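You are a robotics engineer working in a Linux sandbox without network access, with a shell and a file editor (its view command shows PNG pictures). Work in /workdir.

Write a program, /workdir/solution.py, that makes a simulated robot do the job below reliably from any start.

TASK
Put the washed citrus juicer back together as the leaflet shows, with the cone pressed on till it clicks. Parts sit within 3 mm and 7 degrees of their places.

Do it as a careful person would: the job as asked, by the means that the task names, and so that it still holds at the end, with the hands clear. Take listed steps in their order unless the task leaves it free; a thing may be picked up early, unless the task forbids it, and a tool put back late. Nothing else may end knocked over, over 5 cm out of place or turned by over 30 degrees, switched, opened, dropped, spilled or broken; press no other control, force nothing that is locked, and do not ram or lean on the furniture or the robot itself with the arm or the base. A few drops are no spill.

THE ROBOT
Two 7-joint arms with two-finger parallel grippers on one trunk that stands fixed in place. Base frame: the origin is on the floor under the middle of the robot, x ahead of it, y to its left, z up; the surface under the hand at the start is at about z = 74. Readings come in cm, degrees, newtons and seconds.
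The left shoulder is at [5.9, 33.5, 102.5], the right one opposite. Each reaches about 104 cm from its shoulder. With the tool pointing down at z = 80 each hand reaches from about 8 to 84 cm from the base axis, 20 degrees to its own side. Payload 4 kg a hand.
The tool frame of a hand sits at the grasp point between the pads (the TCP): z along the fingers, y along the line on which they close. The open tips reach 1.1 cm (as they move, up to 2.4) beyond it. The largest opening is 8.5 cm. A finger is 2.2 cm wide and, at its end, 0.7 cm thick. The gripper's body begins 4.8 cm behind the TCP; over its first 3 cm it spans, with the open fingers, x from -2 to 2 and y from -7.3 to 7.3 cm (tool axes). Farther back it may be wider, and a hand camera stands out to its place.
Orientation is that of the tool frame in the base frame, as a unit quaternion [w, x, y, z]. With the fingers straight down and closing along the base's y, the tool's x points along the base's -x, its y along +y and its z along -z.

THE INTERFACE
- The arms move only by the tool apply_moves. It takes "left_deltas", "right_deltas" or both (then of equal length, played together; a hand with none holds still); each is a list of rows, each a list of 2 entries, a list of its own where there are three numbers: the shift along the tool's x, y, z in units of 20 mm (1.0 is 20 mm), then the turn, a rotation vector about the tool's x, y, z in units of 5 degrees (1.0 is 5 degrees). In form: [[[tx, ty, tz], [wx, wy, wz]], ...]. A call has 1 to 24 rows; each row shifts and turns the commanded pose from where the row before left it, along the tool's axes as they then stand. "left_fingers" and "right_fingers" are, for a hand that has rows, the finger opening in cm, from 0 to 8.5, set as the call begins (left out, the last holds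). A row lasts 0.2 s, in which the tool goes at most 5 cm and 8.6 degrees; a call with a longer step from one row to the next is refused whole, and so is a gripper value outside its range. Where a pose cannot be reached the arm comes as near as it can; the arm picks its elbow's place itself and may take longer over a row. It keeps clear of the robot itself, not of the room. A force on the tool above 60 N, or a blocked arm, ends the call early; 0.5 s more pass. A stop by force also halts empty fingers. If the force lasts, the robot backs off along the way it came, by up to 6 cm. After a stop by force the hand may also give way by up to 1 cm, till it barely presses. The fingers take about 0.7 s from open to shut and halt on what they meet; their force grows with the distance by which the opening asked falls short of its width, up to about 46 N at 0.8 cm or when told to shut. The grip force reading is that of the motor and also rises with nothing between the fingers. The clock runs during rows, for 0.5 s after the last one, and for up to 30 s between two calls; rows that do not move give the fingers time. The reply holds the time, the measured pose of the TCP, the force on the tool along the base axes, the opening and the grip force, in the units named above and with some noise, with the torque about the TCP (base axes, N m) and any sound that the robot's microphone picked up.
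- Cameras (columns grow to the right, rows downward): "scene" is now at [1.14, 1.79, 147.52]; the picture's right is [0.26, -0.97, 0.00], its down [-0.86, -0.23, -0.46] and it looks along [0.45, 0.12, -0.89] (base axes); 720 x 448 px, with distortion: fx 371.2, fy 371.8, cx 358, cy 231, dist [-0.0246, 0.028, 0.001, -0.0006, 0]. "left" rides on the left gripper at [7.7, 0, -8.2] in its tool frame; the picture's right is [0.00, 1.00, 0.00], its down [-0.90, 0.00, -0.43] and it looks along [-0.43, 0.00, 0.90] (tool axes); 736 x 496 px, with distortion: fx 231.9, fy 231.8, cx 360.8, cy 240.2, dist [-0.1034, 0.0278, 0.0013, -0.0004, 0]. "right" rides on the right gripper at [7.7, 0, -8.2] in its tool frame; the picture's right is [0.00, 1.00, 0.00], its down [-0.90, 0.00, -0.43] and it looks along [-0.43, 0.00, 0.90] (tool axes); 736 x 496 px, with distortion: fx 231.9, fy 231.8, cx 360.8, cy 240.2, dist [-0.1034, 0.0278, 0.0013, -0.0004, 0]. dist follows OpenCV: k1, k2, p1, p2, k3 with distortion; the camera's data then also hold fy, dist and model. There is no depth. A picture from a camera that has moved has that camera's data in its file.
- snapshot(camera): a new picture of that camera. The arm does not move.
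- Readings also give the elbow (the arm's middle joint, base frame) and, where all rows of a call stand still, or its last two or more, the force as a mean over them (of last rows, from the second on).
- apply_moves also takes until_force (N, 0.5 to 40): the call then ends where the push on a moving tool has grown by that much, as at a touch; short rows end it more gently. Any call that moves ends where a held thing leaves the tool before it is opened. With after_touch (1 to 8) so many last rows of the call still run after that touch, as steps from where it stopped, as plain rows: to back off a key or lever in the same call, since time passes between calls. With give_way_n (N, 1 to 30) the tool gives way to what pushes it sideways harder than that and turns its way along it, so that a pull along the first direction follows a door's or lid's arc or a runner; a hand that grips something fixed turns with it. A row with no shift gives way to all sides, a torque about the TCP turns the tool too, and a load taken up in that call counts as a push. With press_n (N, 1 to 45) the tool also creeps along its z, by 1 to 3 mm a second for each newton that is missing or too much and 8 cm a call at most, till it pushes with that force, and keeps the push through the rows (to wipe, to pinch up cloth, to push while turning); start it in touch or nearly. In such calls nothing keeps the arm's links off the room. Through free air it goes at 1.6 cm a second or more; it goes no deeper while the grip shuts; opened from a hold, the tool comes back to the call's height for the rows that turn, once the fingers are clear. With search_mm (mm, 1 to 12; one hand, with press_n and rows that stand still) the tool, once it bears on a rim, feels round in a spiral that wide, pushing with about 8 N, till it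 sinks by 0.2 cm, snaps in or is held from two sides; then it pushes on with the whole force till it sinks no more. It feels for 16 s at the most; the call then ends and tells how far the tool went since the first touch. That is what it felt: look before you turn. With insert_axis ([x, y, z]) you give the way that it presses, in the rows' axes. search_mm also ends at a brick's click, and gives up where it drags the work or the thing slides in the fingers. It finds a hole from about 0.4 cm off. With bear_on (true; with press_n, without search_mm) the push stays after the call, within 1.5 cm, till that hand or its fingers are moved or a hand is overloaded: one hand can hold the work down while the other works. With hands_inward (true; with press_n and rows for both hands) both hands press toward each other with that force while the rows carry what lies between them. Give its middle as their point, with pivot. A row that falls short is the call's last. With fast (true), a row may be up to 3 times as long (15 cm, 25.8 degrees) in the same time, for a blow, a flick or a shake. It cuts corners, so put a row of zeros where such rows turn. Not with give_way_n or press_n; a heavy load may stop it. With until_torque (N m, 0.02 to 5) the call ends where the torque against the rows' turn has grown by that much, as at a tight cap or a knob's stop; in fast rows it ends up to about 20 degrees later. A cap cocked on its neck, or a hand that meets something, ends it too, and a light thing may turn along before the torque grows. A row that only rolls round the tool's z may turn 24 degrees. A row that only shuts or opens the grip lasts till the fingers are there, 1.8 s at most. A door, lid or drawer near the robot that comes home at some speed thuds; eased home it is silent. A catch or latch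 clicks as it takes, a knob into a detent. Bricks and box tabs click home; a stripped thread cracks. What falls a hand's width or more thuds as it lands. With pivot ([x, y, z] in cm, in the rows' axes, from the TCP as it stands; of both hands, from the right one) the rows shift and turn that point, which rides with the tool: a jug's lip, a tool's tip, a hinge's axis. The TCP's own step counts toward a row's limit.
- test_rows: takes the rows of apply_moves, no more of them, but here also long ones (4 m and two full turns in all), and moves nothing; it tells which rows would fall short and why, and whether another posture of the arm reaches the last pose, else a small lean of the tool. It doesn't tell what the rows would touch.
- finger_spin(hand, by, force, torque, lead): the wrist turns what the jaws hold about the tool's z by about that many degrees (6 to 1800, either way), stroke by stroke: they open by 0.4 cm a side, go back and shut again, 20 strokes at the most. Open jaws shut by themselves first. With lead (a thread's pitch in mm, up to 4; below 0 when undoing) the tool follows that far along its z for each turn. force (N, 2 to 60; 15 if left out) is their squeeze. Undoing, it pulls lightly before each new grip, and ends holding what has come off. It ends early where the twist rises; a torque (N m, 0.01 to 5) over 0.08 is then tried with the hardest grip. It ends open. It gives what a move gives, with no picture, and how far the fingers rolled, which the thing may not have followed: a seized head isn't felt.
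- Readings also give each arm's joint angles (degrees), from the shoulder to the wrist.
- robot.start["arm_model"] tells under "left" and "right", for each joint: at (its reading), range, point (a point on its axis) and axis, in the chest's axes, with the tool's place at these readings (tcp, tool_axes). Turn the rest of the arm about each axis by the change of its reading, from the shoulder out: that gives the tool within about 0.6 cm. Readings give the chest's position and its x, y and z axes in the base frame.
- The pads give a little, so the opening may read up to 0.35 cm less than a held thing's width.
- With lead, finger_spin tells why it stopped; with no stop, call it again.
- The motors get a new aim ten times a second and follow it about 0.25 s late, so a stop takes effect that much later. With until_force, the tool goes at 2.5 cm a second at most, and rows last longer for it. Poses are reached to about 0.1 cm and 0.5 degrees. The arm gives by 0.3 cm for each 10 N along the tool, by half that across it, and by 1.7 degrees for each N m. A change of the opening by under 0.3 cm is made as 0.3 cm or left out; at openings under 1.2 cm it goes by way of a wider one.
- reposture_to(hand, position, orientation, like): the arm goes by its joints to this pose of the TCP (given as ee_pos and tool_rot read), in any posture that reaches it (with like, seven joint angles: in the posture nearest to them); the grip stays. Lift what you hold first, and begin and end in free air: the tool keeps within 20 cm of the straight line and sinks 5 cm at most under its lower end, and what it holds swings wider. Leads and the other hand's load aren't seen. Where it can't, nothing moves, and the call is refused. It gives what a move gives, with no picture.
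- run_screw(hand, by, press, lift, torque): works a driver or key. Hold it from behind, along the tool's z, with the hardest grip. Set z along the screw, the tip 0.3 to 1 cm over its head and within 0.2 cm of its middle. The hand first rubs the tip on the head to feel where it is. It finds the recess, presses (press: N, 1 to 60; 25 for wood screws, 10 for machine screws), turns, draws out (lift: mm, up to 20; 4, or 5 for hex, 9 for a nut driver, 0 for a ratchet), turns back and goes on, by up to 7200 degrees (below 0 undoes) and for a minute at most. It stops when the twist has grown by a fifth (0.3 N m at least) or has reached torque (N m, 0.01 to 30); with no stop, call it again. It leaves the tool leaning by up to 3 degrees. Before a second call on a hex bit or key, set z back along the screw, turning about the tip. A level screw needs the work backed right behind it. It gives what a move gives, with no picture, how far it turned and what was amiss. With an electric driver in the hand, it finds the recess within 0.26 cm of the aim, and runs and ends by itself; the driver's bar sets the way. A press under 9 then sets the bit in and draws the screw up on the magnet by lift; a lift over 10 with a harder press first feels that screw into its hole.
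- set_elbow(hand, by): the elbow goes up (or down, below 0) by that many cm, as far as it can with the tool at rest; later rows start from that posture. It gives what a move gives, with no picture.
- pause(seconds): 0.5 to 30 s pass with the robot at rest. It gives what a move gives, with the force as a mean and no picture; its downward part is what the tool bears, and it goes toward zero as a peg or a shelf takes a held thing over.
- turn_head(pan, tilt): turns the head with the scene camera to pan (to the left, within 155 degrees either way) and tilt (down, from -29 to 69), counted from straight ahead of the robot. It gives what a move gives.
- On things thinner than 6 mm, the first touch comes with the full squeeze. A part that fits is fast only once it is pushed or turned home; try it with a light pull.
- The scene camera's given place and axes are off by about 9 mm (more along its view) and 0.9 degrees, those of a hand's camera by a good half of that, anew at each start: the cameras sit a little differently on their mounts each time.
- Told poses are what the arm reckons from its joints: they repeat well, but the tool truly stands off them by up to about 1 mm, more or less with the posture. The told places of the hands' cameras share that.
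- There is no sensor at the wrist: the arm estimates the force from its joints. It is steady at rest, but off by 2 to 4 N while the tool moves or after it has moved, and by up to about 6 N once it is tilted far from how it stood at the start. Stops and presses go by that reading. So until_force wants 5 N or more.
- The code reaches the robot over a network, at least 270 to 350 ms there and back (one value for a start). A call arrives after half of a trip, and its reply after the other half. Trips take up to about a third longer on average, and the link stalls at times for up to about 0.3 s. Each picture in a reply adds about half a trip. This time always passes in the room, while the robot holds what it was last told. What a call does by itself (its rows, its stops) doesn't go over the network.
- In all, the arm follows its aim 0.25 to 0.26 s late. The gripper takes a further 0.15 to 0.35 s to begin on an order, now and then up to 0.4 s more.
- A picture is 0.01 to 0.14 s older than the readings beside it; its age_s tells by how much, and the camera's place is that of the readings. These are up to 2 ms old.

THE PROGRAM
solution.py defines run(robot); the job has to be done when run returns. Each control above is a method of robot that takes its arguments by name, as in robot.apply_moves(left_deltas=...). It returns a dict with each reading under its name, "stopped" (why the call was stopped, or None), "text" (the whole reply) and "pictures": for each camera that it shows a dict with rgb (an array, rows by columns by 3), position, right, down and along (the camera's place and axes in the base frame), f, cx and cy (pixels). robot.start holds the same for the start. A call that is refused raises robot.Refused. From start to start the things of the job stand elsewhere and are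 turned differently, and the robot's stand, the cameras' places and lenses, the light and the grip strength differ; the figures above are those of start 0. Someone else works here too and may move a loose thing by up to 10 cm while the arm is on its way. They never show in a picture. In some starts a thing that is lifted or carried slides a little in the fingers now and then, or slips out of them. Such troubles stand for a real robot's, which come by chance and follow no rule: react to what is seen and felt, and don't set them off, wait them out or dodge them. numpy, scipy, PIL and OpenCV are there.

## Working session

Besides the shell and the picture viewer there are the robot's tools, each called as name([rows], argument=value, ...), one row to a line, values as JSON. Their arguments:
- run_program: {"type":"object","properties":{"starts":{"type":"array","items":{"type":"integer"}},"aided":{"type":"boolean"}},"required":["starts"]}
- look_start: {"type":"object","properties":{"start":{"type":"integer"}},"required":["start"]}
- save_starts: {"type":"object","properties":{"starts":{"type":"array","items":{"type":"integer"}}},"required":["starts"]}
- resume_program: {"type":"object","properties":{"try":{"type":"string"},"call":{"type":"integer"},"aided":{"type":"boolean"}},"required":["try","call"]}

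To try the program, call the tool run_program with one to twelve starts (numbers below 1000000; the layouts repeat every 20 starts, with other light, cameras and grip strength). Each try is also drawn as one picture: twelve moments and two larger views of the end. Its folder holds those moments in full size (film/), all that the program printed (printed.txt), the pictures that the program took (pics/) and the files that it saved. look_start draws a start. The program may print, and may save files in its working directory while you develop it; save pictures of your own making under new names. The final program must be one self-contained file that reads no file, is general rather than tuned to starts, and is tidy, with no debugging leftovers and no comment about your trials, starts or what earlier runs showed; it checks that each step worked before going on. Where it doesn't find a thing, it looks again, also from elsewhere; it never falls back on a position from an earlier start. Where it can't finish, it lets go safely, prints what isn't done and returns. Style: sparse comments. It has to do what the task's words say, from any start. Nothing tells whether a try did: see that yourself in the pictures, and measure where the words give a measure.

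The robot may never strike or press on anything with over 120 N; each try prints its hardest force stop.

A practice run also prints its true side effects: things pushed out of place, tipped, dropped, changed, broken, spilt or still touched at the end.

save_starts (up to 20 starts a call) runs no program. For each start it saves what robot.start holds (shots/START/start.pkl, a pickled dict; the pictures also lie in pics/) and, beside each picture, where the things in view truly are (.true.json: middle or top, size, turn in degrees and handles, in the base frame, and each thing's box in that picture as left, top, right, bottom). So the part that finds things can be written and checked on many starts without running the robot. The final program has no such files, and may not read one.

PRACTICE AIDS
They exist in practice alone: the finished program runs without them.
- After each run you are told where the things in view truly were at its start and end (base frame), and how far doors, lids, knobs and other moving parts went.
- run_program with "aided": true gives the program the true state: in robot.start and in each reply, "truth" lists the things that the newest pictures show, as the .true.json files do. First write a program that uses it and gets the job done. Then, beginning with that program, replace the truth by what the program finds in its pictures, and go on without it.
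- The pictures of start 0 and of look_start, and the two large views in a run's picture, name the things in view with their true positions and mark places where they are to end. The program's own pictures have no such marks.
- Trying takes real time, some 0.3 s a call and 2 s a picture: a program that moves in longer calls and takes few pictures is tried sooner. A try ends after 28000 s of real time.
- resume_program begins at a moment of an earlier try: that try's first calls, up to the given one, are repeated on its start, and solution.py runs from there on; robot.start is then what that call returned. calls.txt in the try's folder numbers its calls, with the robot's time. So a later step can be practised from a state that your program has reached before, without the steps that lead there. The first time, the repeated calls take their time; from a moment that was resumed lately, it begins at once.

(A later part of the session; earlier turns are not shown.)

```bash
cd /workdir; wc -l work/src/*; cat work/src/a_geo.py work/src/b_view.py work/src/c_fit.py
```

```text
  103 work/src/a_geo.py
   90 work/src/b_view.py
   92 work/src/c_fit.py
  120 work/src/d_parts.py
  164 work/src/e_arm.py
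  103 work/src/f_bench.py
  348 work/src/h_job.py
 1020 total
"""Assembles the citrus juicer with the left arm. Units: cm, degrees, newtons."""
from dataclasses import dataclass
from functools import cache, cached_property

import cv2
import numpy as np
from scipy.ndimage import gaussian_filter1d, map_coordinates
from scipy.optimize import least_squares
from scipy.spatial import ConvexHull
from scipy.spatial.transform import Rotation

TABLE = 74.0
UP = np.array([0.0, 0.0, 1.0])
DOWN = np.diag([-1.0, 1.0, -1.0])


# ---------------------------------------------------------------- geometry

def turn(vector):
    return Rotation.from_rotvec(np.asarray(vector, float), degrees=True).as_matrix()


def turn_vector(matrix):
    return Rotation.from_matrix(matrix).as_rotvec(degrees=True)


def pointing(yaw, lean=0.0):
    """Fingers down, hand camera looking along yaw; the wrist leans that way too."""
    return turn(yaw * UP) @ turn([0, lean, 0]) @ DOWN


def heading(v):
    return np.degrees(np.arctan2(v[1], v[0]))


def level(yaw):
    return np.array([np.cos(np.radians(yaw)), np.sin(np.radians(yaw)), 0.0])


def wrap(angle):
    return (angle + 180) % 360 - 180


def length(v):
    return np.linalg.norm(v, axis=-1)


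class Pose:
    def __init__(self, p=(0, 0, 0), R=None):
        self.p = np.array(p, float)
        self.R = np.eye(3) if R is None else R

    def __call__(self, points):
        return np.asarray(points, float) @ self.R.T + self.p

    def __matmul__(self, other):
        return Pose(self(other.p), self.R @ other.R)

    def inverse(self):
        return Pose(-self.R.T @ self.p, self.R.T)

    def shifted(self, by):
        return Pose(self.p + by, self.R)

    def turned(self, vector, about):
        R = turn(vector)
        return Pose(about + R @ (self.p - about), R @ self.R)

    @property
    def axis(self):
        return self.R[:, 2]

    @property
    def tilt(self):
        return np.degrees(np.arccos(np.clip(self.R[2, 2], -1, 1)))


def angle_between(a, b):
    return np.degrees(np.arccos(np.clip((np.sum(a.R * b.R) - 1) / 2, -1, 1)))


def rings(*profile, n=72):
    a = np.arange(n) * 2 * np.pi / n
    return np.vstack([np.c_[r * np.cos(a), r * np.sin(a), np.full(n, h)] for r, h in profile])


def rod(radius, *ends):
    ball = rings(*[(np.cos(a), np.sin(a)) for a in np.linspace(-1.35, 1.35, 7)], n=16)
    return np.vstack([radius * ball + (x, 0, h) for x, h in ends])


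def finger_reach(opening):
    return 2.4 - 1.3 * (opening / 8.5) ** 2.3


def finger_blocks(opening):
    """Corner points of convex blocks that cover the gripper, in the tool frame."""
    y, z = opening / 2, finger_reach(opening)
    sides = [(1.1, [(y, z), (y + 0.7, z), (y, z - 4), (y + 1.3, z - 4)]),
             (1.9, [(y, z - 4.6), (y + 2.5, z - 4.5), (0, -9), (6, -9)]),
             (1.9, [(0, -6.3), (3.7, -6.3), (0, -9), (3.7, -9)])]
    return [np.array([(x, s * b, c) for x in (-half, half) for b, c in corners])
            for s in (-1, 1) for half, corners in sides]


# ---------------------------------------------------------------- pictures

LENS = Pose([7.7, 0, -8.2], turn([0, -25.5, 0]) @ turn([0, 0, 90]))


class Camera:
    """What is learnt about a camera: its colour balance and how it sits on its mount."""

    def __init__(self, picture):
        self.mount = np.zeros(6)
        self.slack = 0.8
        self.grey = np.ones(3)
        view = View(picture, self)
        x, y = np.mgrid[28:58, -25:42]
        uv = view.project(np.c_[x.ravel(), y.ravel(), np.full(x.size, TABLE)])
        column, row = uv[view.sees(uv)].astype(int).T
        self.grey = np.median(view.rgb[row, column], axis=0)


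class View:
    def __init__(self, picture, camera, tcp=None, opening=0.0):
        self.camera = camera
        self.rgb = (np.asarray(picture["rgb"]) / camera.grey).astype(np.float32)
        axes = np.array([picture[k] for k in ("right", "down", "along")], float).T
        self.told = Pose(picture["position"], Rotation.from_matrix(axes).as_matrix())
        self.focal = np.array([picture["f"], picture.get("fy", picture["f"])])
        self.centre = np.array([picture["cx"], picture["cy"]])
        self.dist = np.array(picture.get("dist", [0] * 5), float)
        self.hidden = np.zeros(self.rgb.shape[:2], np.uint8)
        if tcp is not None:
            self.hand = Pose(tcp, self.told.R @ LENS.R.T)
            self.told = self.hand @ LENS
            for block in finger_blocks(opening):
                self.hide(self.hand(block))

    def pose(self, mount=None):
        mount = self.camera.mount if mount is None else mount
        return self.told @ Pose(mount[:3], turn(mount[3:]))

    def project(self, points, mount=None):
        q = self.pose(mount).inverse()(points)
        depth = np.maximum(q[..., 2], 0.2 * length(q))
        x, y = q[..., 0] / depth, q[..., 1] / depth
        k1, k2, p1, p2, k3 = self.dist
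        r2 = x * x + y * y
        g = 1 + r2 * (k1 + r2 * (k2 + r2 * k3))
        return self.centre + self.focal * np.stack([x * g + 2 * p1 * x * y + p2 * (r2 + 2 * x * x),
                                                    y * g + 2 * p2 * x * y + p1 * (r2 + 2 * y * y)], -1)

    def hide(self, points):
        hull = cv2.convexHull(np.round(self.project(points)).astype(np.int32))
        cv2.fillConvexPoly(self.hidden, hull, 1)
        cv2.polylines(self.hidden, [hull], True, 1, 5)

    def sees(self, uv):
        size = np.array(self.hidden.shape[::-1])
        inside = np.all((uv > 3) & (uv < size - 4), axis=-1)
        at = np.clip(np.round(uv), 0, size - 1).astype(int)
        return inside & (self.hidden[at[..., 1], at[..., 0]] == 0)

    # Channels whose steps mark the parts' edges.
    @cached_property
    def light(self):
        return self.rgb.mean(axis=2)

    @cached_property
    def dark(self):
        return -np.sqrt(self.light)

    @cached_property
    def red(self):
        return self.rgb[..., 0] - self.rgb[..., 2]

    @cached_property
    def either(self):
        return np.array([2 * self.red, self.light])

    @cached_property
    def glint(self):
        return 3 * self.light

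    @cached_property
    def shade(self):
        return -self.glint

    @cached_property
    def gap(self):
        return -self.red


# ---------------------------------------------------------------- fitting outlines

def outline(view, pose, points, count=100):
    """Points along the silhouette of a convex piece, with their pixels and outward normals."""
    uv = view.project(pose(points))
    hull = cv2.convexHull(uv.astype(np.float32), returnPoints=False).ravel()
    after = np.roll(hull, -1)
    sides = uv[after] - uv[hull]
    ends = np.cumsum(length(sides))
    along = np.linspace(0, ends[-1], int(np.clip(ends[-1] / 2.5, 12, count)), endpoint=False)
    k = np.searchsorted(ends, along, side="right")
    back = ((ends[k] - along) / length(sides[k]))[:, None]
    normals = sides[k][:, ::-1] * (1, -1) / length(sides[k])[:, None]
    samples = points[hull[k]] * back + points[after[k]] * (1 - back)
    return samples, view.project(pose(samples)), normals, uv[hull].astype(np.float32)


def nearest_steps(image, uv, normals, reach):
    """Distance along each normal to where the image falls most steeply, and whether it does.
    In an image of several layers a change either way counts."""
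    t = np.arange(-reach - 1.5, reach + 1.6, 0.5)
    line = uv[:, None] + t[:, None] * normals[:, None]
    across = normals[:, None, ::-1] * (1, -1)
    values = [sum(map_coordinates(layer, (line + s * across).T[::-1], order=1, mode="nearest").T
                  for s in (-1, 0, 1)) / 3 for layer in image.reshape(-1, *image.shape[-2:])]
    fall = -2 * gaussian_filter1d(values, 1.2, axis=2, order=1, mode="nearest")
    fall = fall[0] if len(fall) == 1 else np.linalg.norm(fall, axis=0)
    a, b, c = fall[:, :-2], fall[:, 1:-1], fall[:, 2:]
    peaks = b * ((b > a) & (b >= c)) * np.exp(-0.5 * (t[1:-1] / reach) ** 2)
    k = (np.arange(len(uv)), peaks.argmax(axis=1))
    bend = np.minimum(a[k] - 2 * b[k] + c[k], -1e-9)
    return t[1:-1][k[1]] + np.clip(0.25 * (a[k] - c[k]) / bend, -0.5, 0.5), (peaks[k] > 0) & (b[k] > 0.03)


def match_edges(view, pieces, pose, reach, floor):
    """Pairs the part's visible outline points with edges in the picture."""
    lines = [outline(view, pose, points) for _, points in pieces]
    found = [(np.zeros((0, 3)), np.zeros((0, 2)), np.zeros((0, 2)), np.zeros(0, bool), np.zeros(0, str))]
    for (channel, _), (samples, uv, normals, hull) in zip(pieces, lines):
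        keep = view.sees(uv) & (pose(samples)[:, 2] > floor)
        for (other, _), (*_, cover) in zip(pieces, lines):
            if other == channel in ("dark", "red") and cover is not hull:
                keep &= [cv2.pointPolygonTest(cover, tuple(q), True) < -0.5 for q in uv]
        if keep.any():
            offset, real = nearest_steps(getattr(view, channel), uv[keep], normals[keep], reach)
            edges = uv[keep] + offset[:, None] * normals[keep]
            found.append((samples[keep], edges, normals[keep], real, np.full(len(real), channel)))
    return [np.concatenate(column) for column in zip(*found)]


def share_found(hits, channels):
    """The share of the outline that lies on edges; no channel outweighs the others by its length."""
    _, index, counts = np.unique(channels, return_inverse=True, return_counts=True)
    weights = np.minimum(30 / counts, 1)[index]
    return hits @ weights / max(weights.sum(), 25)


def fit(pieces, pose, views, spread, reach=(6, 3, 1.5), frame=None, floor=0.0, calibrate=False):
    """Moves a pose onto the edges seen in the views. spread is its prior spread (shift, turn)
    in the axes and about the origin of frame. Returns it with each view's share of edge found."""
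    frame = frame or Pose(pose.p)
    spread = np.r_[spread, [0.6] * 6 if calibrate else []]
    free = np.flatnonzero(spread)
    mount = views[0].camera.mount

    def unpack(x):
        full = np.zeros(len(spread))
        full[free] = x * spread[free]
        moved = pose.turned(frame.R @ full[3:6], frame.p).shifted(frame.R @ full[:3])
        return moved, full[6:] if calibrate else None

    def errors(moved, trial):
        return [((view.project(moved(samples), trial) - edges) * normals).sum(axis=1)
                for view, (samples, edges, normals, *_) in zip(views, matches)]

    def residuals(x):
        e = np.concatenate([e[m[3]] for e, m in zip(errors(*unpack(x)), matches)]) / (0.25 * width)
        return np.r_[0.5 * np.sign(e) * np.sqrt(np.log1p(e * e)), x]

    x = np.zeros(len(free))
    if calibrate:
        x[-6:] = mount / spread[-6:]
    for width in reach:
        matches = [match_edges(view, pieces, unpack(x)[0], width, floor) for view in views]
        if len(free):
            x = least_squares(residuals, x, method="lm", max_nfev=15 * len(free), ftol=1e-4).x
        if calibrate:
            mount[:] = unpack(x)[1]
    shares = [share_found(m[3] & (abs(e) < 0.8), m[4]) for e, m in zip(errors(*unpack(x)), matches)]
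    return unpack(x)[0], shares
```

```bash
cd /workdir; cat work/src/d_parts.py work/src/e_arm.py work/src/f_bench.py
```

```text
# ---------------------------------------------------------------- the parts

@dataclass
class Part:
    radius: float
    height: float
    proof: float            # the share of its outline that has to be found to trust a pose
    seat: float = 0.0       # its underside above the table, when in place
    pinch: float = 0.0      # how high up the pads take it
    offset: float = 0.0     # how far from its axis
    depth: float = 0.0      # how far beyond the TCP
    lowest: float = 0.0     # how far down the finger tips may go
    width: float = 0.0      # the opening when it is held
    opening: float = 0.0    # the opening to come down with
    lean: int = 0           # how far the hand may lean from its axis
    peek: float = 0.0       # how far aside it is held for the camera to see the stack


PARTS = {
    "base": Part(7.2, 7.8, 0.5),
    "spindle": Part(0.9, 8.8, 0.4, 6.2, 4.1, 0.0, 0.9, 1.8, 1.67, 4.0, 90, 2.0),
    "jug": Part(7.0, 6.8, 0.28, 6.2, 4.4, 0.0, 1.2, 0.7, 3.04, 4.6, 20, 7.0),
    "strainer": Part(7.05, 3.0, 0.5, 12.0, 2.3, 6.85, 1.75, 1.65, 0.4, 2.5, 0, 7.0),
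    "cone": Part(2.85, 5.2, 0.5, 12.8, 1.2, 0.0, 1.2, 0.25, 5.58, 7.3, 70, 4.0),
    "cover": Part(6.6, 7.7, 0.42, 13.4, 6.9, 0.0, 1.2, 5.9, 2.38, 5.0, 30, 7.0),
}

# A part's frame stands at the middle of its underside; the jug's x points along its handle.
SHAPES = {
    "base": [("light", rings((7.0, 7.0), (7.14, 4.05))), ("dark", rings((1.11, 7.8), (1.11, 6.3), n=24))],
    "spindle": [("dark", rings((0.37, 0.06), (0.54, 0.25), (0.55, 1.8), n=24)),
                ("dark", rings((0.8, 1.8), (0.8, 6.5), n=24)),
                ("dark", rings((0.53, 6.5), (0.53, 8.47), (0.38, 8.8), n=24))],
    "jug": [("glint", rings((6.82, 6.8))), ("shade", rings((6.52, 6.8))), ("glint", rings((6.13, 0.45))),
            ("glint", rings((1.54, 5.58), n=24)), ("shade", rings((1.23, 5.58), n=24)),
            ("red", rod(0.59, (7.2, 5.9), (9.3, 5.85))), ("red", rod(0.59, (9.9, 5.2), (9.9, 2.4))),
            ("red", rod(0.59, (7.2, 1.65), (9.35, 1.8)))],
    "strainer": [("red", rings((7.03, 3.0), (6.96, 0.9), (5.75, 0))), ("gap", rings((1.01, 0.36), n=24))],
    "cone": [("either", rings((2.74, 0), (2.83, 0.4), (2.83, 1), (2.72, 2), (2.39, 3), (1.95, 3.8), (1.42, 4.5),
                              (0.83, 5), (0.3, 5.2), n=36))],
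    "cover": [("red", rings((1.16, 5.9), (1.16, 7.5), (1.06, 7.7), n=24)),
              ("glint", rings((6.4, 0), (6.6, 2), (6.5, 3.5), (5.95, 4.5), (5.06, 5.4)))],
}

# What surrounds an upright part's axis: (colour, height, inner radius, outer radius, share wanted).
LOOKS = {
    "base": [("bright", 6.6, 3.0, 6.6, 0.95), ("dull", 7.4, 0, 0.7, 0.9), ("dull", 7.0, 8.5, 10, 0.4)],
    "spindle": [("wood", 1.6, 1.5, 2.7, 0.8), ("grey", 1.6, 4.8, 5.8, 0.95)],
    "jug": [("rim", 6.8, 6.5, 6.85, 0.8), ("orange", 4.5, 7.5, 11, 0.012), ("grey", 3.0, 0, 6.0, 0.7)],
    "strainer": [("orange", 2.4, 5.6, 6.8, 0.98), ("orange", 0.4, 3.0, 5.0, 0.3), ("other", 3.0, 7.6, 9.0, 0.95)],
    "cone": [("cream", 2.0, 0, 2.6, 0.98), ("grey", 2.0, 3.8, 4.8, 0.9)],
    "cover": [("peach", 7.0, 0, 1.1, 0.98), ("grey", 6.5, 2.3, 4.5, 0.98)],
}


def colour_mask(rgb, colour):
    r, g, b = np.moveaxis(rgb, -1, 0)
    warm, light, yellow = (r - b) / (r + 0.15), rgb.mean(axis=-1), g / (r + 1e-3)
    if colour == "rim":
        return np.clip((light - cv2.GaussianBlur(light, (0, 0), 1.5)) / 0.02, -1, 1) * (warm < 0.3)
    orange = (warm > 0.48) & (yellow > 0.33) & (yellow < 0.66)
    bright = (light > 1.15) & (warm > 0.04) & (warm < 0.4)
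    return {"orange": orange, "other": ~orange, "bright": bright, "dull": ~bright,
            "peach": (warm > 0.28) & (yellow > 0.33) & (yellow < 0.8),
            "wood": (warm > 0.28) & (yellow > 0.66) & (yellow < 0.88),
            "cream": (warm > 0.11) & (warm < 0.36) & (yellow > 0.84) & (light > 0.55),
            "grey": (warm < 0.11) & (light > 0.35) & (light < 1.9)}[colour]


def candidates(name, view, z):
    """Places where an upright part with its underside at z may stand, with scores, the best first."""
    cell = 0.25
    x, y = np.mgrid[12:80:cell, -42:66:cell]
    smooth = cv2.GaussianBlur(view.rgb, (0, 0), 0.7)
    score = np.ones(x.shape)
    for colour, height, inner, outer, wanted in LOOKS[name]:
        uv = view.project(np.stack([x, y, np.full(x.shape, z + height)], -1)).astype(np.float32)
        seen = view.sees(uv).astype(np.float32)
        mask = colour_mask(cv2.remap(smooth, uv, None, cv2.INTER_LINEAR), colour) * seen
        n = int(outer / cell)
        radius = cell * np.hypot(*np.mgrid[-n:n + 1, -n:n + 1])
        ring = ((radius >= inner) & (radius <= outer)).astype(np.float32)
        hits, area = (cv2.filter2D(m, -1, ring / ring.sum(), borderType=cv2.BORDER_CONSTANT) for m in (mask, seen))
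        share = hits / np.maximum(area, 0.6) / wanted
        score *= np.clip(share, 0, 1) * (1 + 0.01 * np.clip(share, 0, 2))
    found = []
    while len(found) < 4 and score.max() > 0.3:
        k = np.unravel_index(score.argmax(), score.shape)
        found.append((score[k], np.array([x[k], y[k], z])))
        score[np.hypot(x - x[k], y - y[k]) < 4] = 0
    return found


def handle_heading(view, place):
    angles = np.arange(0, 360, 3)
    handle = np.vstack([points[::6] for _, points in SHAPES["jug"][-3:]]) * (1, 0.5, 1)
    uv = view.project(np.array([Pose(place, turn(a * UP))(handle) for a in angles])).astype(np.float32)
    hits = colour_mask(cv2.remap(view.rgb, uv, None, cv2.INTER_LINEAR), "orange")
    return angles[hits.mean(axis=1).argmax()]


def sightings(name, view, z, known=None):
    """Upright poses of a part whose colours and outline both match the view, the best first."""
    found = []
    slack = view.camera.slack
    for score, place in candidates(name, view, z) + ([(0.4, np.r_[known.p[:2], z])] if known else []):
        pose = Pose(place, turn(UP * handle_heading(view, place)) if name == "jug" else None)
        pixels = view.focal[0] / length(place - view.pose().p)
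        pose, (share,) = fit(SHAPES[name], pose, [view], [1, 1, slack, slack, slack, 5 * (name == "jug")],
                             reach=(pixels, 0.5 * pixels, 2.5, 1.5), floor=hidden_below(name, pose))
        if score * share > 0.2:
            found.append((score * share, Pose([*pose.p[:2], z], turn(UP * heading(pose.R[:, 0])))))
    return sorted(found, key=lambda f: -f[0])


def hidden_below(name, pose):
    """A standing spindle has its foot out of sight."""
    return pose.p[2] + 1.7 if name == "spindle" and pose.tilt < 10 else 0.0


# ---------------------------------------------------------------- the arm

SHOULDER = np.array([5.9, 33.5, 102.5])
UPPER_ARM, FOREARM, WRIST = 42.0, 40.0, 31.0
REST = Pose([38, 26, 110], pointing(90))
PARKED = [36, -48, 110]
STILL = [[0.0, 0.0, 0.0], [0.0, 0.0, 0.0]]


class Missed(Exception):
    """A step went wrong and can be tried again."""


class Dropped(Missed):
    pass


class Unfinished(Exception):
    pass


def posture(hand):
    """With the elbow up: the wrist's bearing and distance, its bend, and the hand's roll (0 to 360)."""
    wrist = hand.p - WRIST * hand.axis - SHOULDER
    distance, side = length(wrist), level(heading(wrist) + 90)
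    droop = np.arccos(np.clip((distance ** 2 + FOREARM ** 2 - UPPER_ARM ** 2) / (2 * distance * FOREARM), -1, 1))
    forearm = turn(side * np.degrees(droop)) @ wrist / distance
    hinge = np.cross(forearm, hand.axis)
    hinge = (hinge * np.copysign(1, hinge @ side) + 0.1 * side) @ hand.R
    return heading(wrist), distance, np.degrees(np.arccos(forearm @ hand.axis)), (90 + heading(hinge) - 180) % 360


def strain(hand):
    """Grows as a pose nears the arm's limits; over 10 it is hardly reached."""
    _, distance, bend, roll = posture(hand)
    over = np.array([(36 - distance) / 2.5, (distance - 66) / 3.5, (bend - 90) / 7, (abs(roll - 180) - 125) / 15])
    return np.sum(np.maximum(over, 0) ** 2) + 0.3 * abs(roll - 180) / 180


def swing_twist(R):
    _, _, z, w = Rotation.from_matrix(R @ DOWN).as_quat()
    yaw = np.degrees(2 * np.arctan2(z, w))
    return turn_vector(R @ DOWN @ turn(-yaw * UP)), yaw


class Arm:
    def __init__(self, robot, side):
        self.robot, self.side, self.state = robot, side, robot.start
        self.aim = self.pose
        self.holding = None
        self.sounds = ""

    def read(self, key):
        return self.state[f"{self.side}_{key}"]

    @property
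    def pose(self):
        w, x, y, z = self.read("tool_rot")
        return Pose(self.read("ee_pos"), Rotation.from_quat([x, y, z, w]).as_matrix())

    def take(self, reply):
        self.state = reply
        self.sounds += str(reply.get("heard") or "")
        if reply["stopped"]:
            self.aim = self.pose
        if self.holding and self.read("opening") < 0.35 * self.holding:
            self.holding = None
            raise Dropped
        return reply["stopped"]

    def send(self, rows, fingers=None, **options):
        options[self.side + "_deltas"] = rows
        if fingers is not None:
            options[self.side + "_fingers"] = float(fingers)
        return self.take(self.robot.apply_moves(**options))

    def set_fingers(self, opening):
        self.holding = None
        self.send([STILL], opening)

    def rows_to(self, goal, step):
        """Rows from the aim to goal that turn the hand the way its last joint has room for."""
        (swing, yaw), (swing_to, yaw_to) = swing_twist(self.aim.R), swing_twist(goal.R)
        spin, shift = wrap(yaw_to - yaw), goal.p - self.aim.p
        if self.side == "left" and (abs(spin) > 15 or length(shift[:2]) > 8):
            bearing, _, _, roll = posture(goal)
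            needed = bearing + roll - posture(self.aim)[0] - (180 - self.read("joint angles")[6])
            spin = needed + wrap(spin - needed)
        count = int(np.ceil(max(length(shift) / step, (abs(spin) + length(swing_to - swing)) / 8, 1)))
        frames = [turn(swing + f * (swing_to - swing)) @ pointing(yaw + f * spin)
                  for f in np.linspace(0, 1, count + 1)]
        return [[(shift @ a / count / 2).tolist(), (turn_vector(a.T @ b) / 5).tolist()]
                for a, b in zip(frames, frames[1:])]

    def move(self, goal, step=4.0, fingers=None, touch=None):
        """Goes to goal in a straight line. With touch (a force), tells whether it met something first."""
        options = {"until_force": touch} if touch else {}
        for _ in range(3):
            rows = self.rows_to(goal, step) + [STILL]
            self.aim, stop = goal, None
            while rows and not stop:
                stop, rows = self.send(rows[:24], fingers, **options), rows[24:]
            if not stop or "left the tool" not in stop:
                break
        if stop and touch and "force" in stop:
            return True
        miss = length(self.pose.p - goal.p) + 0.1 * angle_between(self.pose, goal)
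        if miss > 0.4:
            self.aim = self.pose
        if miss > 1.2:
            note("short", goal.p, self.pose.p, miss, self.read("joint angles"), stop)  #DEV
            raise Missed("the arm could not get there")
        return False

    def lower(self, goal, point, heights):
        """Comes down to these heights over goal, each time trimming the hand's error at a point of the
        tool frame. Tells whether it met something."""
        self.move(goal.shifted((heights[0] + 0.45) * UP), step=1.5)
        for height in heights:
            error = (self.aim(point) - self.pose(point)) * (1, 1, 0)
            self.aim = self.aim.shifted(-0.8 * error)
            if self.move(goal.shifted(height * UP), step=0.4, touch=7):
                return True
        return False

    def rise(self, z):
        if z > self.aim.p[2] + 0.05:
            self.move(Pose([*self.aim.p[:2], z], self.aim.R), step=2.0 if self.holding else 3.0)

    def straighten(self):
        """Takes up the elbow-up posture in free air, with the last joint in the middle of its range."""
        self.rise(106)
        bearing, _, bend, roll = posture(REST)
        x, y, z, w = Rotation.from_matrix(REST.R).as_quat()
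        self.take(self.robot.reposture_to(hand=self.side, position=REST.p.tolist(), orientation=[w, x, y, z],
                                          like=[-bearing, 10, 0, 90, 0, bend, 180 - roll]))
        self.aim = self.pose


def hand_spheres(opening):
    """Centres and radii that cover the hand and wrist, in the tool frame; four tips, then four knuckles first."""
    y = opening / 2
    spheres = np.array([(x, s * (y + 0.35), finger_reach(opening) - 0.5, 0.5) for x in (-0.7, 0.7) for s in (-1, 1)]
                       + [(0, s * (y + 1.3), z, 1.8) for z in (-3.3, -6) for s in (-1, 1)]
                       + [(8.3, 0, -9.5, 2.9), (5, 0, -12, 3), (0, 0, -9, 4.2), (0, 0, -14, 5),
                          (6.5, -3, -15.5, 2.4), (6.5, 3, -15.5, 2.4), (0, 0, -21, 6), (0, 0, -31, 7)])
    return spheres[:, :3], spheres[:, 3]


def grip_on(name, pose, twist, lean):
    """The hand's pose that pinches a part, turned about its axis by twist and leaning from it by lean."""
    part = PARTS[name]
    R = pointing(twist, lean)
    hand = Pose(part.pinch * UP + part.offset * R[:, 1] - part.depth * R[:, 2], R)
    tips = [(x, 0, finger_reach(part.width)) for x in (-1.1, 1.1)]
    hand = pose @ hand.shifted(UP * max(0, part.lowest - hand(tips)[:, 2].min()))
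    return hand.shifted(UP * max(0, pose(body(name))[:, 2].min() + 0.15 - hand(tips)[:, 2].min()))


@cache
def body(name):
    return np.vstack([points[::3] for _, points in SHAPES[name]])


# ---------------------------------------------------------------- room on the table

class Bench:
    """Where the parts stand, and what room that leaves the hand."""

    def __init__(self):
        self.poses = {}
        self.stacked = ["base"]
        self.holder = None
        self.patch = None
        self.failed = []

    def put(self, name, pose):
        if name in self.stacked and name in self.poses:
            shift = (pose.p - self.poses[name].p) * (1, 1, 0)
            self.poses.update({other: self.poses[other].shifted(shift) for other in self.stacked})
            return
        self.poses[name] = pose
        if name == "spindle" and pose.tilt < 10 and pose.p[2] < TABLE + 1:
            self.holder = pose.p

    def mark_patch(self):
        """Between the robot and the parts nothing tall stands; around that patch something may."""
        rims = [pose(rings((PARTS[name].radius, 0), n=12)) for name, pose in self.poses.items()]
        self.patch = ConvexHull(np.vstack(rims + [SHOULDER, SHOULDER * (1, 0, 1)])[:, :2]).equations

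    def cylinders(self, without):
        """Upright cylinders (x, y, radius, top) that cover the things."""
        found = [[*self.holder[:2], 4.0, TABLE + 2]] if self.holder is not None else []
        for name, pose in self.poses.items():
            if name != without:
                top = pose(body(name))[:, 2].max()
                found.append([*pose.p[:2], PARTS[name].radius, top])
                if name == "jug":
                    found.append([*pose([9, 0, 0])[:2], 1.7, top])
        return np.array(found)

    def top(self, without):
        return self.cylinders(without)[:, 3].max()

    def stack_top(self):
        return max(TABLE + PARTS[name].seat + PARTS[name].height for name in self.stacked)

    def effort(self, hand, opening, cylinders, fingers=True):
        """How hard a pose is for the arm, and how near it takes the hand to things."""
        centres, radii = hand_spheres(opening)
        centres = hand(centres)
        wide = length(centres[:, None, :2] - cylinders[:, :2]) - cylinders[:, 2]
        high = centres[:, 2:] - cylinders[:, 3]
        gaps = np.where((wide > 0) & (high > 0), np.hypot(wide, high), np.maximum(wide, high)) - radii[:, None]
        gaps = np.r_[gaps[0 if fingers else 8:].ravel(), (centres[:, 2] - radii - TABLE)[4:]]
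        outside = (centres[:, :2] @ self.patch[:, :2].T + self.patch[:, 2]).max(axis=1) + radii
        outside -= 0.6 * np.maximum(centres[:, 2] - TABLE - 10, 0)
        outside[centres[:, 2] - radii > TABLE + 28] = 0
        return (strain(hand) + 4 * np.sum(np.maximum(1.2 - gaps, 0) ** 2)
                + 0.04 * np.sum(np.maximum(outside, 0) ** 2))

    def seat(self, name, yaw=0):
        return Pose([*self.poses["base"].p[:2], TABLE + PARTS[name].seat], turn(yaw * UP))

    def handle_yaw(self):
        """The jug's handle points to the right, or as near to that as leaves the loose parts free."""
        def cost(yaw):
            handle = self.seat("jug", yaw)([9, 0, 0])
            gaps = [length((pose.p - handle)[:2]) - PARTS[name].radius - 1.5 for name, pose in self.poses.items()
                    if name != "jug" and name not in self.stacked]
            return abs(yaw + 90) / 30 + sum(max(1.5 - gap, 0) ** 2 * 4 for gap in gaps)
        return min(range(-200, -40, 5), key=cost)

    def plan_grip(self, name, now):
        part, cylinders = PARTS[name], self.cylinders(name)
        seat = self.seat(name, self.handle_yaw() if name == "jug" else 0)
        options = []
        for lean in range(-min(part.lean, 20), part.lean + 1, 10):
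            placing = {twist: self.effort(grip_on(name, seat, twist, lean), part.width, cylinders, fingers=False)
                       for twist in range(0, 360, 10)}
            for twist in placing:
                grip = grip_on(name, self.poses[name], twist, lean)
                slant = 180 - grip.tilt
                if slant < 65:
                    cost = (self.effort(grip, part.opening, cylinders) + 0.001 * (lean ** 2 + slant ** 2)
                            + (placing[twist] if name == "jug" else min(placing.values()))
                            + 100 * grip.R[2, 1] ** 2 + 0.002 * angle_between(grip, now)
                            + sum(2 * np.exp(-(angle_between(grip, old) / 30) ** 2) for old in self.failed))
                    options.append((cost, grip))
        if not options:
            raise Unfinished(f"the {name} lies so that the hand cannot take it")
        cost, grip = min(options, key=lambda option: option[0])
        note("   plan", name, cost, posture(grip), "lean", 180 - grip.tilt)  #DEV
        return grip

    def plan_yaw(self, name, held, now):
        """The turn of the held part on the stack that is easiest on the hand."""
        if name == "jug":
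            return self.handle_yaw()
        cylinders = self.cylinders(name)

        def cost(yaw):
            hand = self.seat(name, yaw) @ held.inverse()
            return self.effort(hand, PARTS[name].width, cylinders, fingers=False) + 0.002 * angle_between(hand, now)
        return min(range(0, 360, 10), key=cost)
```

```bash
cd /workdir; cat work/src/h_job.py; cat work/devwrap.py work/build.py work/ed.py
```

```text
# ---------------------------------------------------------------- the job

ORDER = ["spindle", "jug", "strainer", "cone", "cover"]
GUIDES = {"spindle": "base", "jug": "base", "strainer": "base", "cone": "strainer", "cover": "strainer"}
CLEARANCE = 1.8


class Job:
    def __init__(self, robot):
        self.robot = robot
        self.arm = Arm(robot, "left")
        self.bench = Bench()
        self.hand_camera, self.head_camera = (Camera(robot.start["pictures"][k]) for k in ("left", "scene"))
        self.name = None
        self.held = None
        self.clicked = False

    # ---- getting about

    def travel(self, over, fingers=None, z=0.0):
        """Goes to a pose above the given one, high enough to pass over everything."""
        arm = self.arm
        centres, radii = hand_spheres(arm.read("opening") if fingers is None else fingers)
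        if arm.holding:
            load = self.held(body(self.name))
            centres, radii = np.vstack([centres, load]), np.r_[radii, np.zeros(len(load))]
        hang = [np.max(radii - centres @ hand.R[2]) for hand in (arm.aim, over)]
        floor = self.bench.top(self.name if arm.holding else None) + CLEARANCE
        arm.rise(floor + max(hang))
        arm.move(Pose([*over.p[:2], max(floor + max(hang), z)], over.R), 2.5 if arm.holding else 4.0, fingers)

    def look(self):
        picture = self.robot.snapshot(camera="left")["pictures"]["left"]
        return View(picture, self.hand_camera, self.arm.pose.p, self.arm.read("opening"))

    def overview(self):
        return View(self.robot.snapshot(camera="scene")["pictures"]["scene"], self.head_camera)

    # ---- finding things

    def level_of(self, name):
        return TABLE + (PARTS[name].seat if name in self.bench.stacked else 0.4 * (name == "spindle"))

    def spot(self, name, view):
        """An upright part's pose, if the view shows it near where it was or plainly elsewhere."""
        known = self.bench.poses.get(name)
        for score, pose in sightings(name, view, self.level_of(name), known):
            near = known is not None and length((pose.p - known.p)[:2]) < 4
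            if score > (0.2 if near else 0.55):
                note("   spot", name, score, err(name, pose))  #DEV
                return pose
        return None

    def refresh(self, view):
        for name in ORDER:
            known = self.bench.poses.get(name)
            if name not in self.bench.stacked + [self.name] and (not known or length(known.p - view.hand.p) < 36):
                if pose := self.spot(name, view):
                    self.bench.put(name, pose)

    def guesses(self, name):
        """Places where a part may stand: where it was last seen, then what other views suggest."""
        if name in self.bench.poses:
            yield self.bench.poses[name]
        note("SEARCH", name)  #DEV
        self.travel(REST, z=REST.p[2])
        for _, pose in sightings(name, self.overview(), self.level_of(name))[:2]:
            yield pose
        for x, y, yaw in [(42, 35, 180), (45, 12, 150), (42, -10, 120), (42, 12, 60)]:
            self.travel(Pose([x, y, 0], pointing(yaw)), z=TABLE + 28)
            for _, pose in sightings(name, self.look(), self.level_of(name))[:1]:
                yield pose

    def survey(self):
        other = Arm(self.robot, "right")
        other.rise(PARKED[2])
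        other.move(Pose(PARKED, other.aim.R))
        self.arm.straighten()
        view = self.overview()
        for name in PARTS:
            for score, pose in sightings(name, view, self.level_of(name))[:1]:
                note("survey", name, score, err(name, pose))  #DEV
                self.bench.put(name, pose)
        for guess in self.guesses("base"):
            self.bench.put("base", guess)
            if self.calibrate() or self.calibrate():
                self.bench.mark_patch()
                return
        raise Unfinished("the motor base was not found")

    def calibrate(self):
        """Looks at the base from four sides to learn how the hand camera sits on its mount."""
        views = []
        for roll, back, height in [(40, 1, 16), (130, 4, 13), (220, -3, 18), (300, 2, 14)]:
            known = self.bench.poses["base"]
            yaw = heading(known.p - SHOULDER) + roll
            self.travel(Pose(known.p + back * level(yaw), pointing(yaw)), z=TABLE + height)
            views.append(self.look())
            pose = self.spot("base", views[-1])
            if pose is None:
                return False
            self.bench.put("base", pose)
            if len(views) > 1 and length(pose.p - known.p) > 2.5:
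                note("MOVED base")  #DEV
                return False
        pose, shares = fit(SHAPES["base"], pose, views, [1, 1, 0, 0, 0, 0], (16, 10, 6, 3, 1.5, 1.5), calibrate=True)
        note("calibrated", self.hand_camera.mount, shares, err("base", pose))  #DEV
        np.save("mount.npy", self.hand_camera.mount)  #DEV
        if min(shares) < 0.5:
            self.hand_camera.mount[:] = 0
            return False
        self.hand_camera.slack = 0.15
        self.bench.put("base", pose)
        for view in views:
            self.refresh(view)
        return True

    # ---- taking a part

    def track(self, name, view, reach):
        pose = self.bench.poses[name]
        spread = [0.6, 0.6, 0.1, 0.7, 0.7, 4 * (name == "jug")]
        pose, (share,) = fit(SHAPES[name], pose, [view], spread, reach, floor=hidden_below(name, pose))
        note("   track", name, share, err(name, pose))  #DEV
        return pose if share > PARTS[name].proof else None

    def reach_for(self, name):
        """Brings the open hand down around a part. Gives None if it is not there, False if it has to be redone."""
        arm, bench = self.arm, self.bench
        self.travel(bench.plan_grip(name, arm.aim), PARTS[name].opening, TABLE + 21)
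        view = self.look()
        pose = self.spot(name, view)
        if pose is None:
            return None
        bench.put(name, pose)
        self.refresh(view)
        grip = bench.plan_grip(name, arm.aim)
        self.travel(grip, z=arm.aim.p[2])
        if arm.move(grip.shifted(6 * UP), step=2.0, touch=10):
            return False
        closer = self.track(name, self.look(), (12, 6, 3, 1.5))
        if closer is None or length(closer.p - pose.p) > 1.5:
            return False
        bench.put(name, closer)
        grip = grip.shifted(closer.p - pose.p)
        arm.move(grip.shifted(4.5 * UP), step=1.0)
        if arm.move(grip, step=1.0, touch=8) and arm.pose.p[2] > grip.p[2] + 0.3:
            note("TOUCHED", name, arm.pose.p - grip.p)  #DEV
            bench.failed.append(grip)
            return False
        last = self.track(name, self.look(), (6, 3, 1.5))
        return last is not None and length(last.p - closer.p) < 0.5

    def pick(self, name):
        arm, part = self.arm, PARTS[name]
        for guess in self.guesses(name):
            self.bench.put(name, guess)
            for _ in range(3):
                there = self.reach_for(name)
                if there is not False:
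                    break
                note("AGAIN", name)  #DEV
            if there:
                break
        else:
            raise Unfinished(f"the {name} was not found")
        arm.set_fingers(0)
        note("   shut", name, arm.read("opening"))  #DEV
        if abs(arm.read("opening") - part.width) > 0.25:
            self.bench.failed.append(arm.pose)
            arm.set_fingers(part.opening)
            raise Missed(f"the {name} did not lie right between the fingers")
        arm.holding = part.width
        self.held = arm.pose.inverse() @ self.bench.poses[name]
        self.held.p[1] = -part.offset

    def measure_held(self, view):
        """Finds how the part lies in the fingers, allowing for a slide if that fits clearly better."""
        pieces, pose = SHAPES[self.name], view.hand @ self.held
        pads = view.hand @ Pose([0, 0, PARTS[self.name].depth])
        firm, (share,) = fit(pieces, pose, [view], [0.12, 0.04, 0.12, 0.5, 0.7, 0.5], frame=pads)
        slid, (other,) = fit(pieces, pose, [view], [0.4, 0.05, 0.7, 1.0, 4.0, 1.0], (16, 10, 6, 3, 1.5), pads)
        note("   held", self.name, share, err(self.name, firm), other, err(self.name, slid), "prior", err(self.name, pose))  #DEV
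        self.held = view.hand.inverse() @ (slid if other > share + 0.1 else firm)
        view.hide((view.hand @ self.held)(body(self.name)))

    # ---- putting it on the stack

    def find_stack(self, view):
        """Places the stack by the piece that guides the held part; if it was moved, only roughly."""
        guide = GUIDES[self.name]
        known = self.bench.poses[guide]
        pieces = SHAPES[guide] if self.name in ("spindle", "cone") else SHAPES[guide][:1]
        if self.name == "strainer":
            pieces = pieces + [("dark", points + PARTS["spindle"].seat * UP) for _, points in SHAPES["spindle"][1:]]
        pose, (share,) = fit(pieces, known, [view], [0.4, 0.4, 0.03, 0, 0, 0], (10, 6, 3, 1.5))
        note("   stack", guide, share, err(guide, pose), "shift", pose.p - known.p)  #DEV
        if share > 0.45 and length(pose.p - known.p) < 1.0:
            self.bench.put(guide, pose)
            return True
        return False

    def line_up(self):
        """Carries the part over the stack and returns the hand's pose that seats it."""
        bench, name = self.bench, self.name
        mark = "strainer" if "strainer" in bench.stacked else "base"
        for guess in self.guesses(mark):
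            bench.put(mark, guess)
            for _ in range(2):
                yaw = bench.plan_yaw(name, self.held, self.arm.aim)
                goal = bench.seat(name, yaw) @ self.held.inverse()
                self.travel(goal.shifted(PARTS[name].peek * level(heading(goal(self.held.p) - goal(LENS.p)))))
                view = self.look()
                self.measure_held(view)
                if self.find_stack(view):
                    return bench.seat(name, yaw) @ self.held.inverse()
                pose = self.spot(mark, view)
                if pose is None:
                    break
                note("MOVED stack")  #DEV
                bench.put(mark, pose)
        raise Unfinished("the juicer was not found again")

    def excess(self):
        """How far above its seat the held part is."""
        return (self.arm.pose @ self.held).p[2] - TABLE - PARTS[self.name].seat

    def sink(self, goal):
        """Lowers the held part onto the stack till it bears on something."""
        arm, part = self.arm, PARTS[self.name]
        entry = self.bench.stack_top() + 0.3 - TABLE - part.seat
        stops = [h for h in (2.4, 1.9, 1.2, 0.5) if h < entry - 0.4 and part.radius > 5]
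        touched = arm.lower(goal, self.held.p, [entry + 0.45, entry, *stops, -0.9])
        note("   sink", touched, self.excess(), (arm.pose.p - goal.p)[:2], arm.read("wrist_force"))  #DEV
        if not touched:
            raise Missed("the part met nothing to sit on")
        return abs(self.excess()) < 0.4

    def feel_for_seat(self):
        arm = self.arm
        arm.send([STILL] * 2, press_n=9, search_mm=4, insert_axis=(-arm.pose.R[2]).tolist())
        arm.aim = arm.pose
        note("FEEL", self.excess(), arm.state["text"][:300])  #DEV
        return abs(self.excess()) < 0.4

    def key_spindle(self, goal):
        """Tries the hexagon turn by turn, then sets it in the middle of its play."""
        arm, axis = self.arm, self.bench.poses["base"].p
        cylinders = self.bench.cylinders("spindle")
        way = min((UP, -UP), key=lambda w: self.bench.effort(goal.turned(60 * w, axis), 2, cylinders, fingers=False))
        for k in range(7):
            if self.sink(goal.turned(10 * k * way, axis)):
                seated = arm.aim.shifted(0.15 * UP)
                for angle in (14, 7):
                    arm.move(seated.turned(angle * way, axis), step=0.5)
                return True
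            arm.rise(arm.aim.p[2] + 0.5)
        return False

    def place(self, name):
        arm = self.arm
        goal = self.line_up()
        arm.sounds = ""
        if name == "spindle":
            seated = self.key_spindle(goal)
        elif not (seated := self.sink(goal)):
            self.measure_held(self.look())
            seated = abs(self.excess()) < 0.4 or self.feel_for_seat()
        if not seated:
            raise Missed(f"the {name} did not go down to its seat")
        pose = self.bench.seat(name, heading((arm.pose @ self.held).R[:, 0]))
        arm.set_fingers(PARTS[name].width + 1.4)
        self.bench.put(name, pose)

    def check(self, name):
        self.travel(self.arm.aim)
        view = self.look()
        seat = self.bench.poses[name]
        pose, (share,) = fit(SHAPES[name], seat, [view], [0.3, 0.3, 0.05, 0.3, 0.3, 4 * (name == "jug")],
                             floor=hidden_below(name, seat))
        note("check" if share > PARTS[name].proof and length(pose.p - seat.p) < 0.4 else "CHECK", name, share, pose.p - seat.p, err(name, pose))  #DEV
        self.bench.stacked.append(name)

    def press_cone(self):
        """Pushes on the cone's tip with shut fingers, harder and harder till it clicks."""
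        arm, bench = self.arm, self.bench
        tip = np.r_[bench.poses["cone"].p[:2], bench.stack_top() + finger_reach(0)]
        hand = Pose(tip, pointing(heading(tip - SHOULDER) + 180))
        self.travel(hand, 0)
        if not arm.move(hand.shifted(-0.9 * UP), step=0.4, touch=7) or abs(arm.pose.p[2] - tip[2]) > 0.6:
            raise Missed("the cone's tip was not where it should be")
        idle = arm.read("wrist_force")[2] - 2
        for _ in range(12):
            push = arm.read("wrist_force")[2] - idle
            if "snap" in arm.sounds or push > 50:
                break
            drift = (arm.pose.p - tip) * (1, 1, 0)
            goal = arm.aim.shifted(-0.6 * drift - UP * np.clip((54 - push) / 25, 0.15, 0.35))
            rows, arm.aim = arm.rows_to(goal, 0.12), goal
            if arm.send(rows):
                break
            note("   press", arm.pose.p - tip, arm.read("wrist_force"), arm.sounds)  #DEV
        self.clicked = "snap" in arm.sounds
        arm.move(hand.shifted(2 * UP), step=1.0)

    def add(self, name):
        self.name, self.bench.failed = name, []
        reason = ""
        for _ in range(8):
            try:
                if name not in self.bench.stacked:
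                    if not self.arm.holding:
                        self.pick(name)
                    self.place(name)
                    self.check(name)
                if name == "cone":
                    self.press_cone()
                return
            except Dropped:
                reason = f"the {name} slipped from the fingers"
                note("DROPPED", name, self.arm.pose.p, self.arm.sounds)  #DEV
                self.bench.put(name, Pose([*(self.arm.pose @ self.held).p[:2], self.level_of(name)]))
                self.robot.pause(seconds=2)
            except Missed as miss:
                reason = str(miss)
                note("MISSED", name, reason)  #DEV
        raise Unfinished(reason)

    def withdraw(self):
        self.travel(REST, z=REST.p[2])


def run(robot):
    job = Job(robot)
    try:
        job.survey()
        for name in ORDER:
            job.add(name)
    except (Missed, Unfinished, robot.Refused) as reason:
        print(f"Stopped: {reason}.")
    job.withdraw()
    left = [name for name in ORDER if name not in job.bench.stacked]
    if left:
        print("Not in place:", ", ".join(left) + ".")
    if not job.clicked:
        print("The cone was not heard to click.")


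import pickle, builtins, time, traceback
KEY = dict(base='motor', spindle='drive', jug='juice jug', strainer='strainer', cone='cone', cover='dust cover')
TR = {}; SPY = []
def fmt(a):
    if isinstance(a, (str, bool, type(None), np.bool_)): return str(a)
    a = np.asarray(a, float)
    return '%.2f' % a if a.ndim == 0 else '[' + ' '.join('%.2f' % v for v in a.ravel()) + ']'
def note(*a):
    t = ' '.join(fmt(x) for x in a)
    with open('log.txt', 'a') as f: f.write('%3d %5.1f %s\n' % (SPY[0].n, SPY[0].last['t'], t))
    if t[:3].isupper() and t[0] != ' ': builtins.print(t[:110])
def err(name, pose):
    t = TR.get(name)
    if not t: return ''
    c = pose([1.35 * (name == 'jug'), 0, PARTS[name].height / 2])
    return 'e' + fmt(c - t['centre']) + 't%.1f/%d' % (pose.tilt, t['tilt'])
class Spy:
    def __init__(s, r): s.r = r; s.start = s.last = r.start; s.Refused = r.Refused; s.n = 0; s.calls = 0
    def __getattr__(s, k):
        def call(**kw):
            r = getattr(s.r, k)(**kw); s.calls += 1
            if k == 'snapshot':
                s.n += 1; TR.clear()
                for t in r.get('truth') or []:
                    for n, w in KEY.items():
                        if w in t['name']: TR[n] = t
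                cam = kw['camera']; tag = [f.name for f in traceback.extract_stack()][-3]
                pickle.dump(dict(pic=r['pictures'][cam], r={a: b for a, b in r.items() if a != 'pictures'}, cam=cam, settled=True, call=s.calls,
                                 last={a: b for a, b in s.last.items() if a != 'pictures'}), open(f'snap_{s.n:02d}_{tag}.pkl', 'wb'))
            else:
                s.last = r
                if r.get('heard'): note('   heard', str(r['heard']))
            return r
        return call
_run = run
def run(robot):
    SPY[:] = [Spy(robot)]; t = time.process_time()
    _run(SPY[0])
    note('end cpu', time.process_time() - t, 'calls', SPY[0].calls)
import glob,sys
s=''.join(open(f).read() for f in sorted(glob.glob('/workdir/work/src/*.py')))
if sys.argv[1:]==['final']: s=''.join(l for l in s.splitlines(True) if not l.rstrip().endswith('#DEV'))
else: s+=open('/workdir/work/devwrap.py').read()+''.join(open(f).read() for f in sys.argv[1:])
compile(s,'s','exec'); open('/workdir/solution.py','w').write(s); print(len(s.splitlines()),'lines')
S='/workdir/work/src/'
def sub(f,a,b):
    import glob
    f=glob.glob(S+f+'*')[0]; s=open(f).read(); assert s.count(a)==1,(f,a,s.count(a)); open(f,'w').write(s.replace(a,b))
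```

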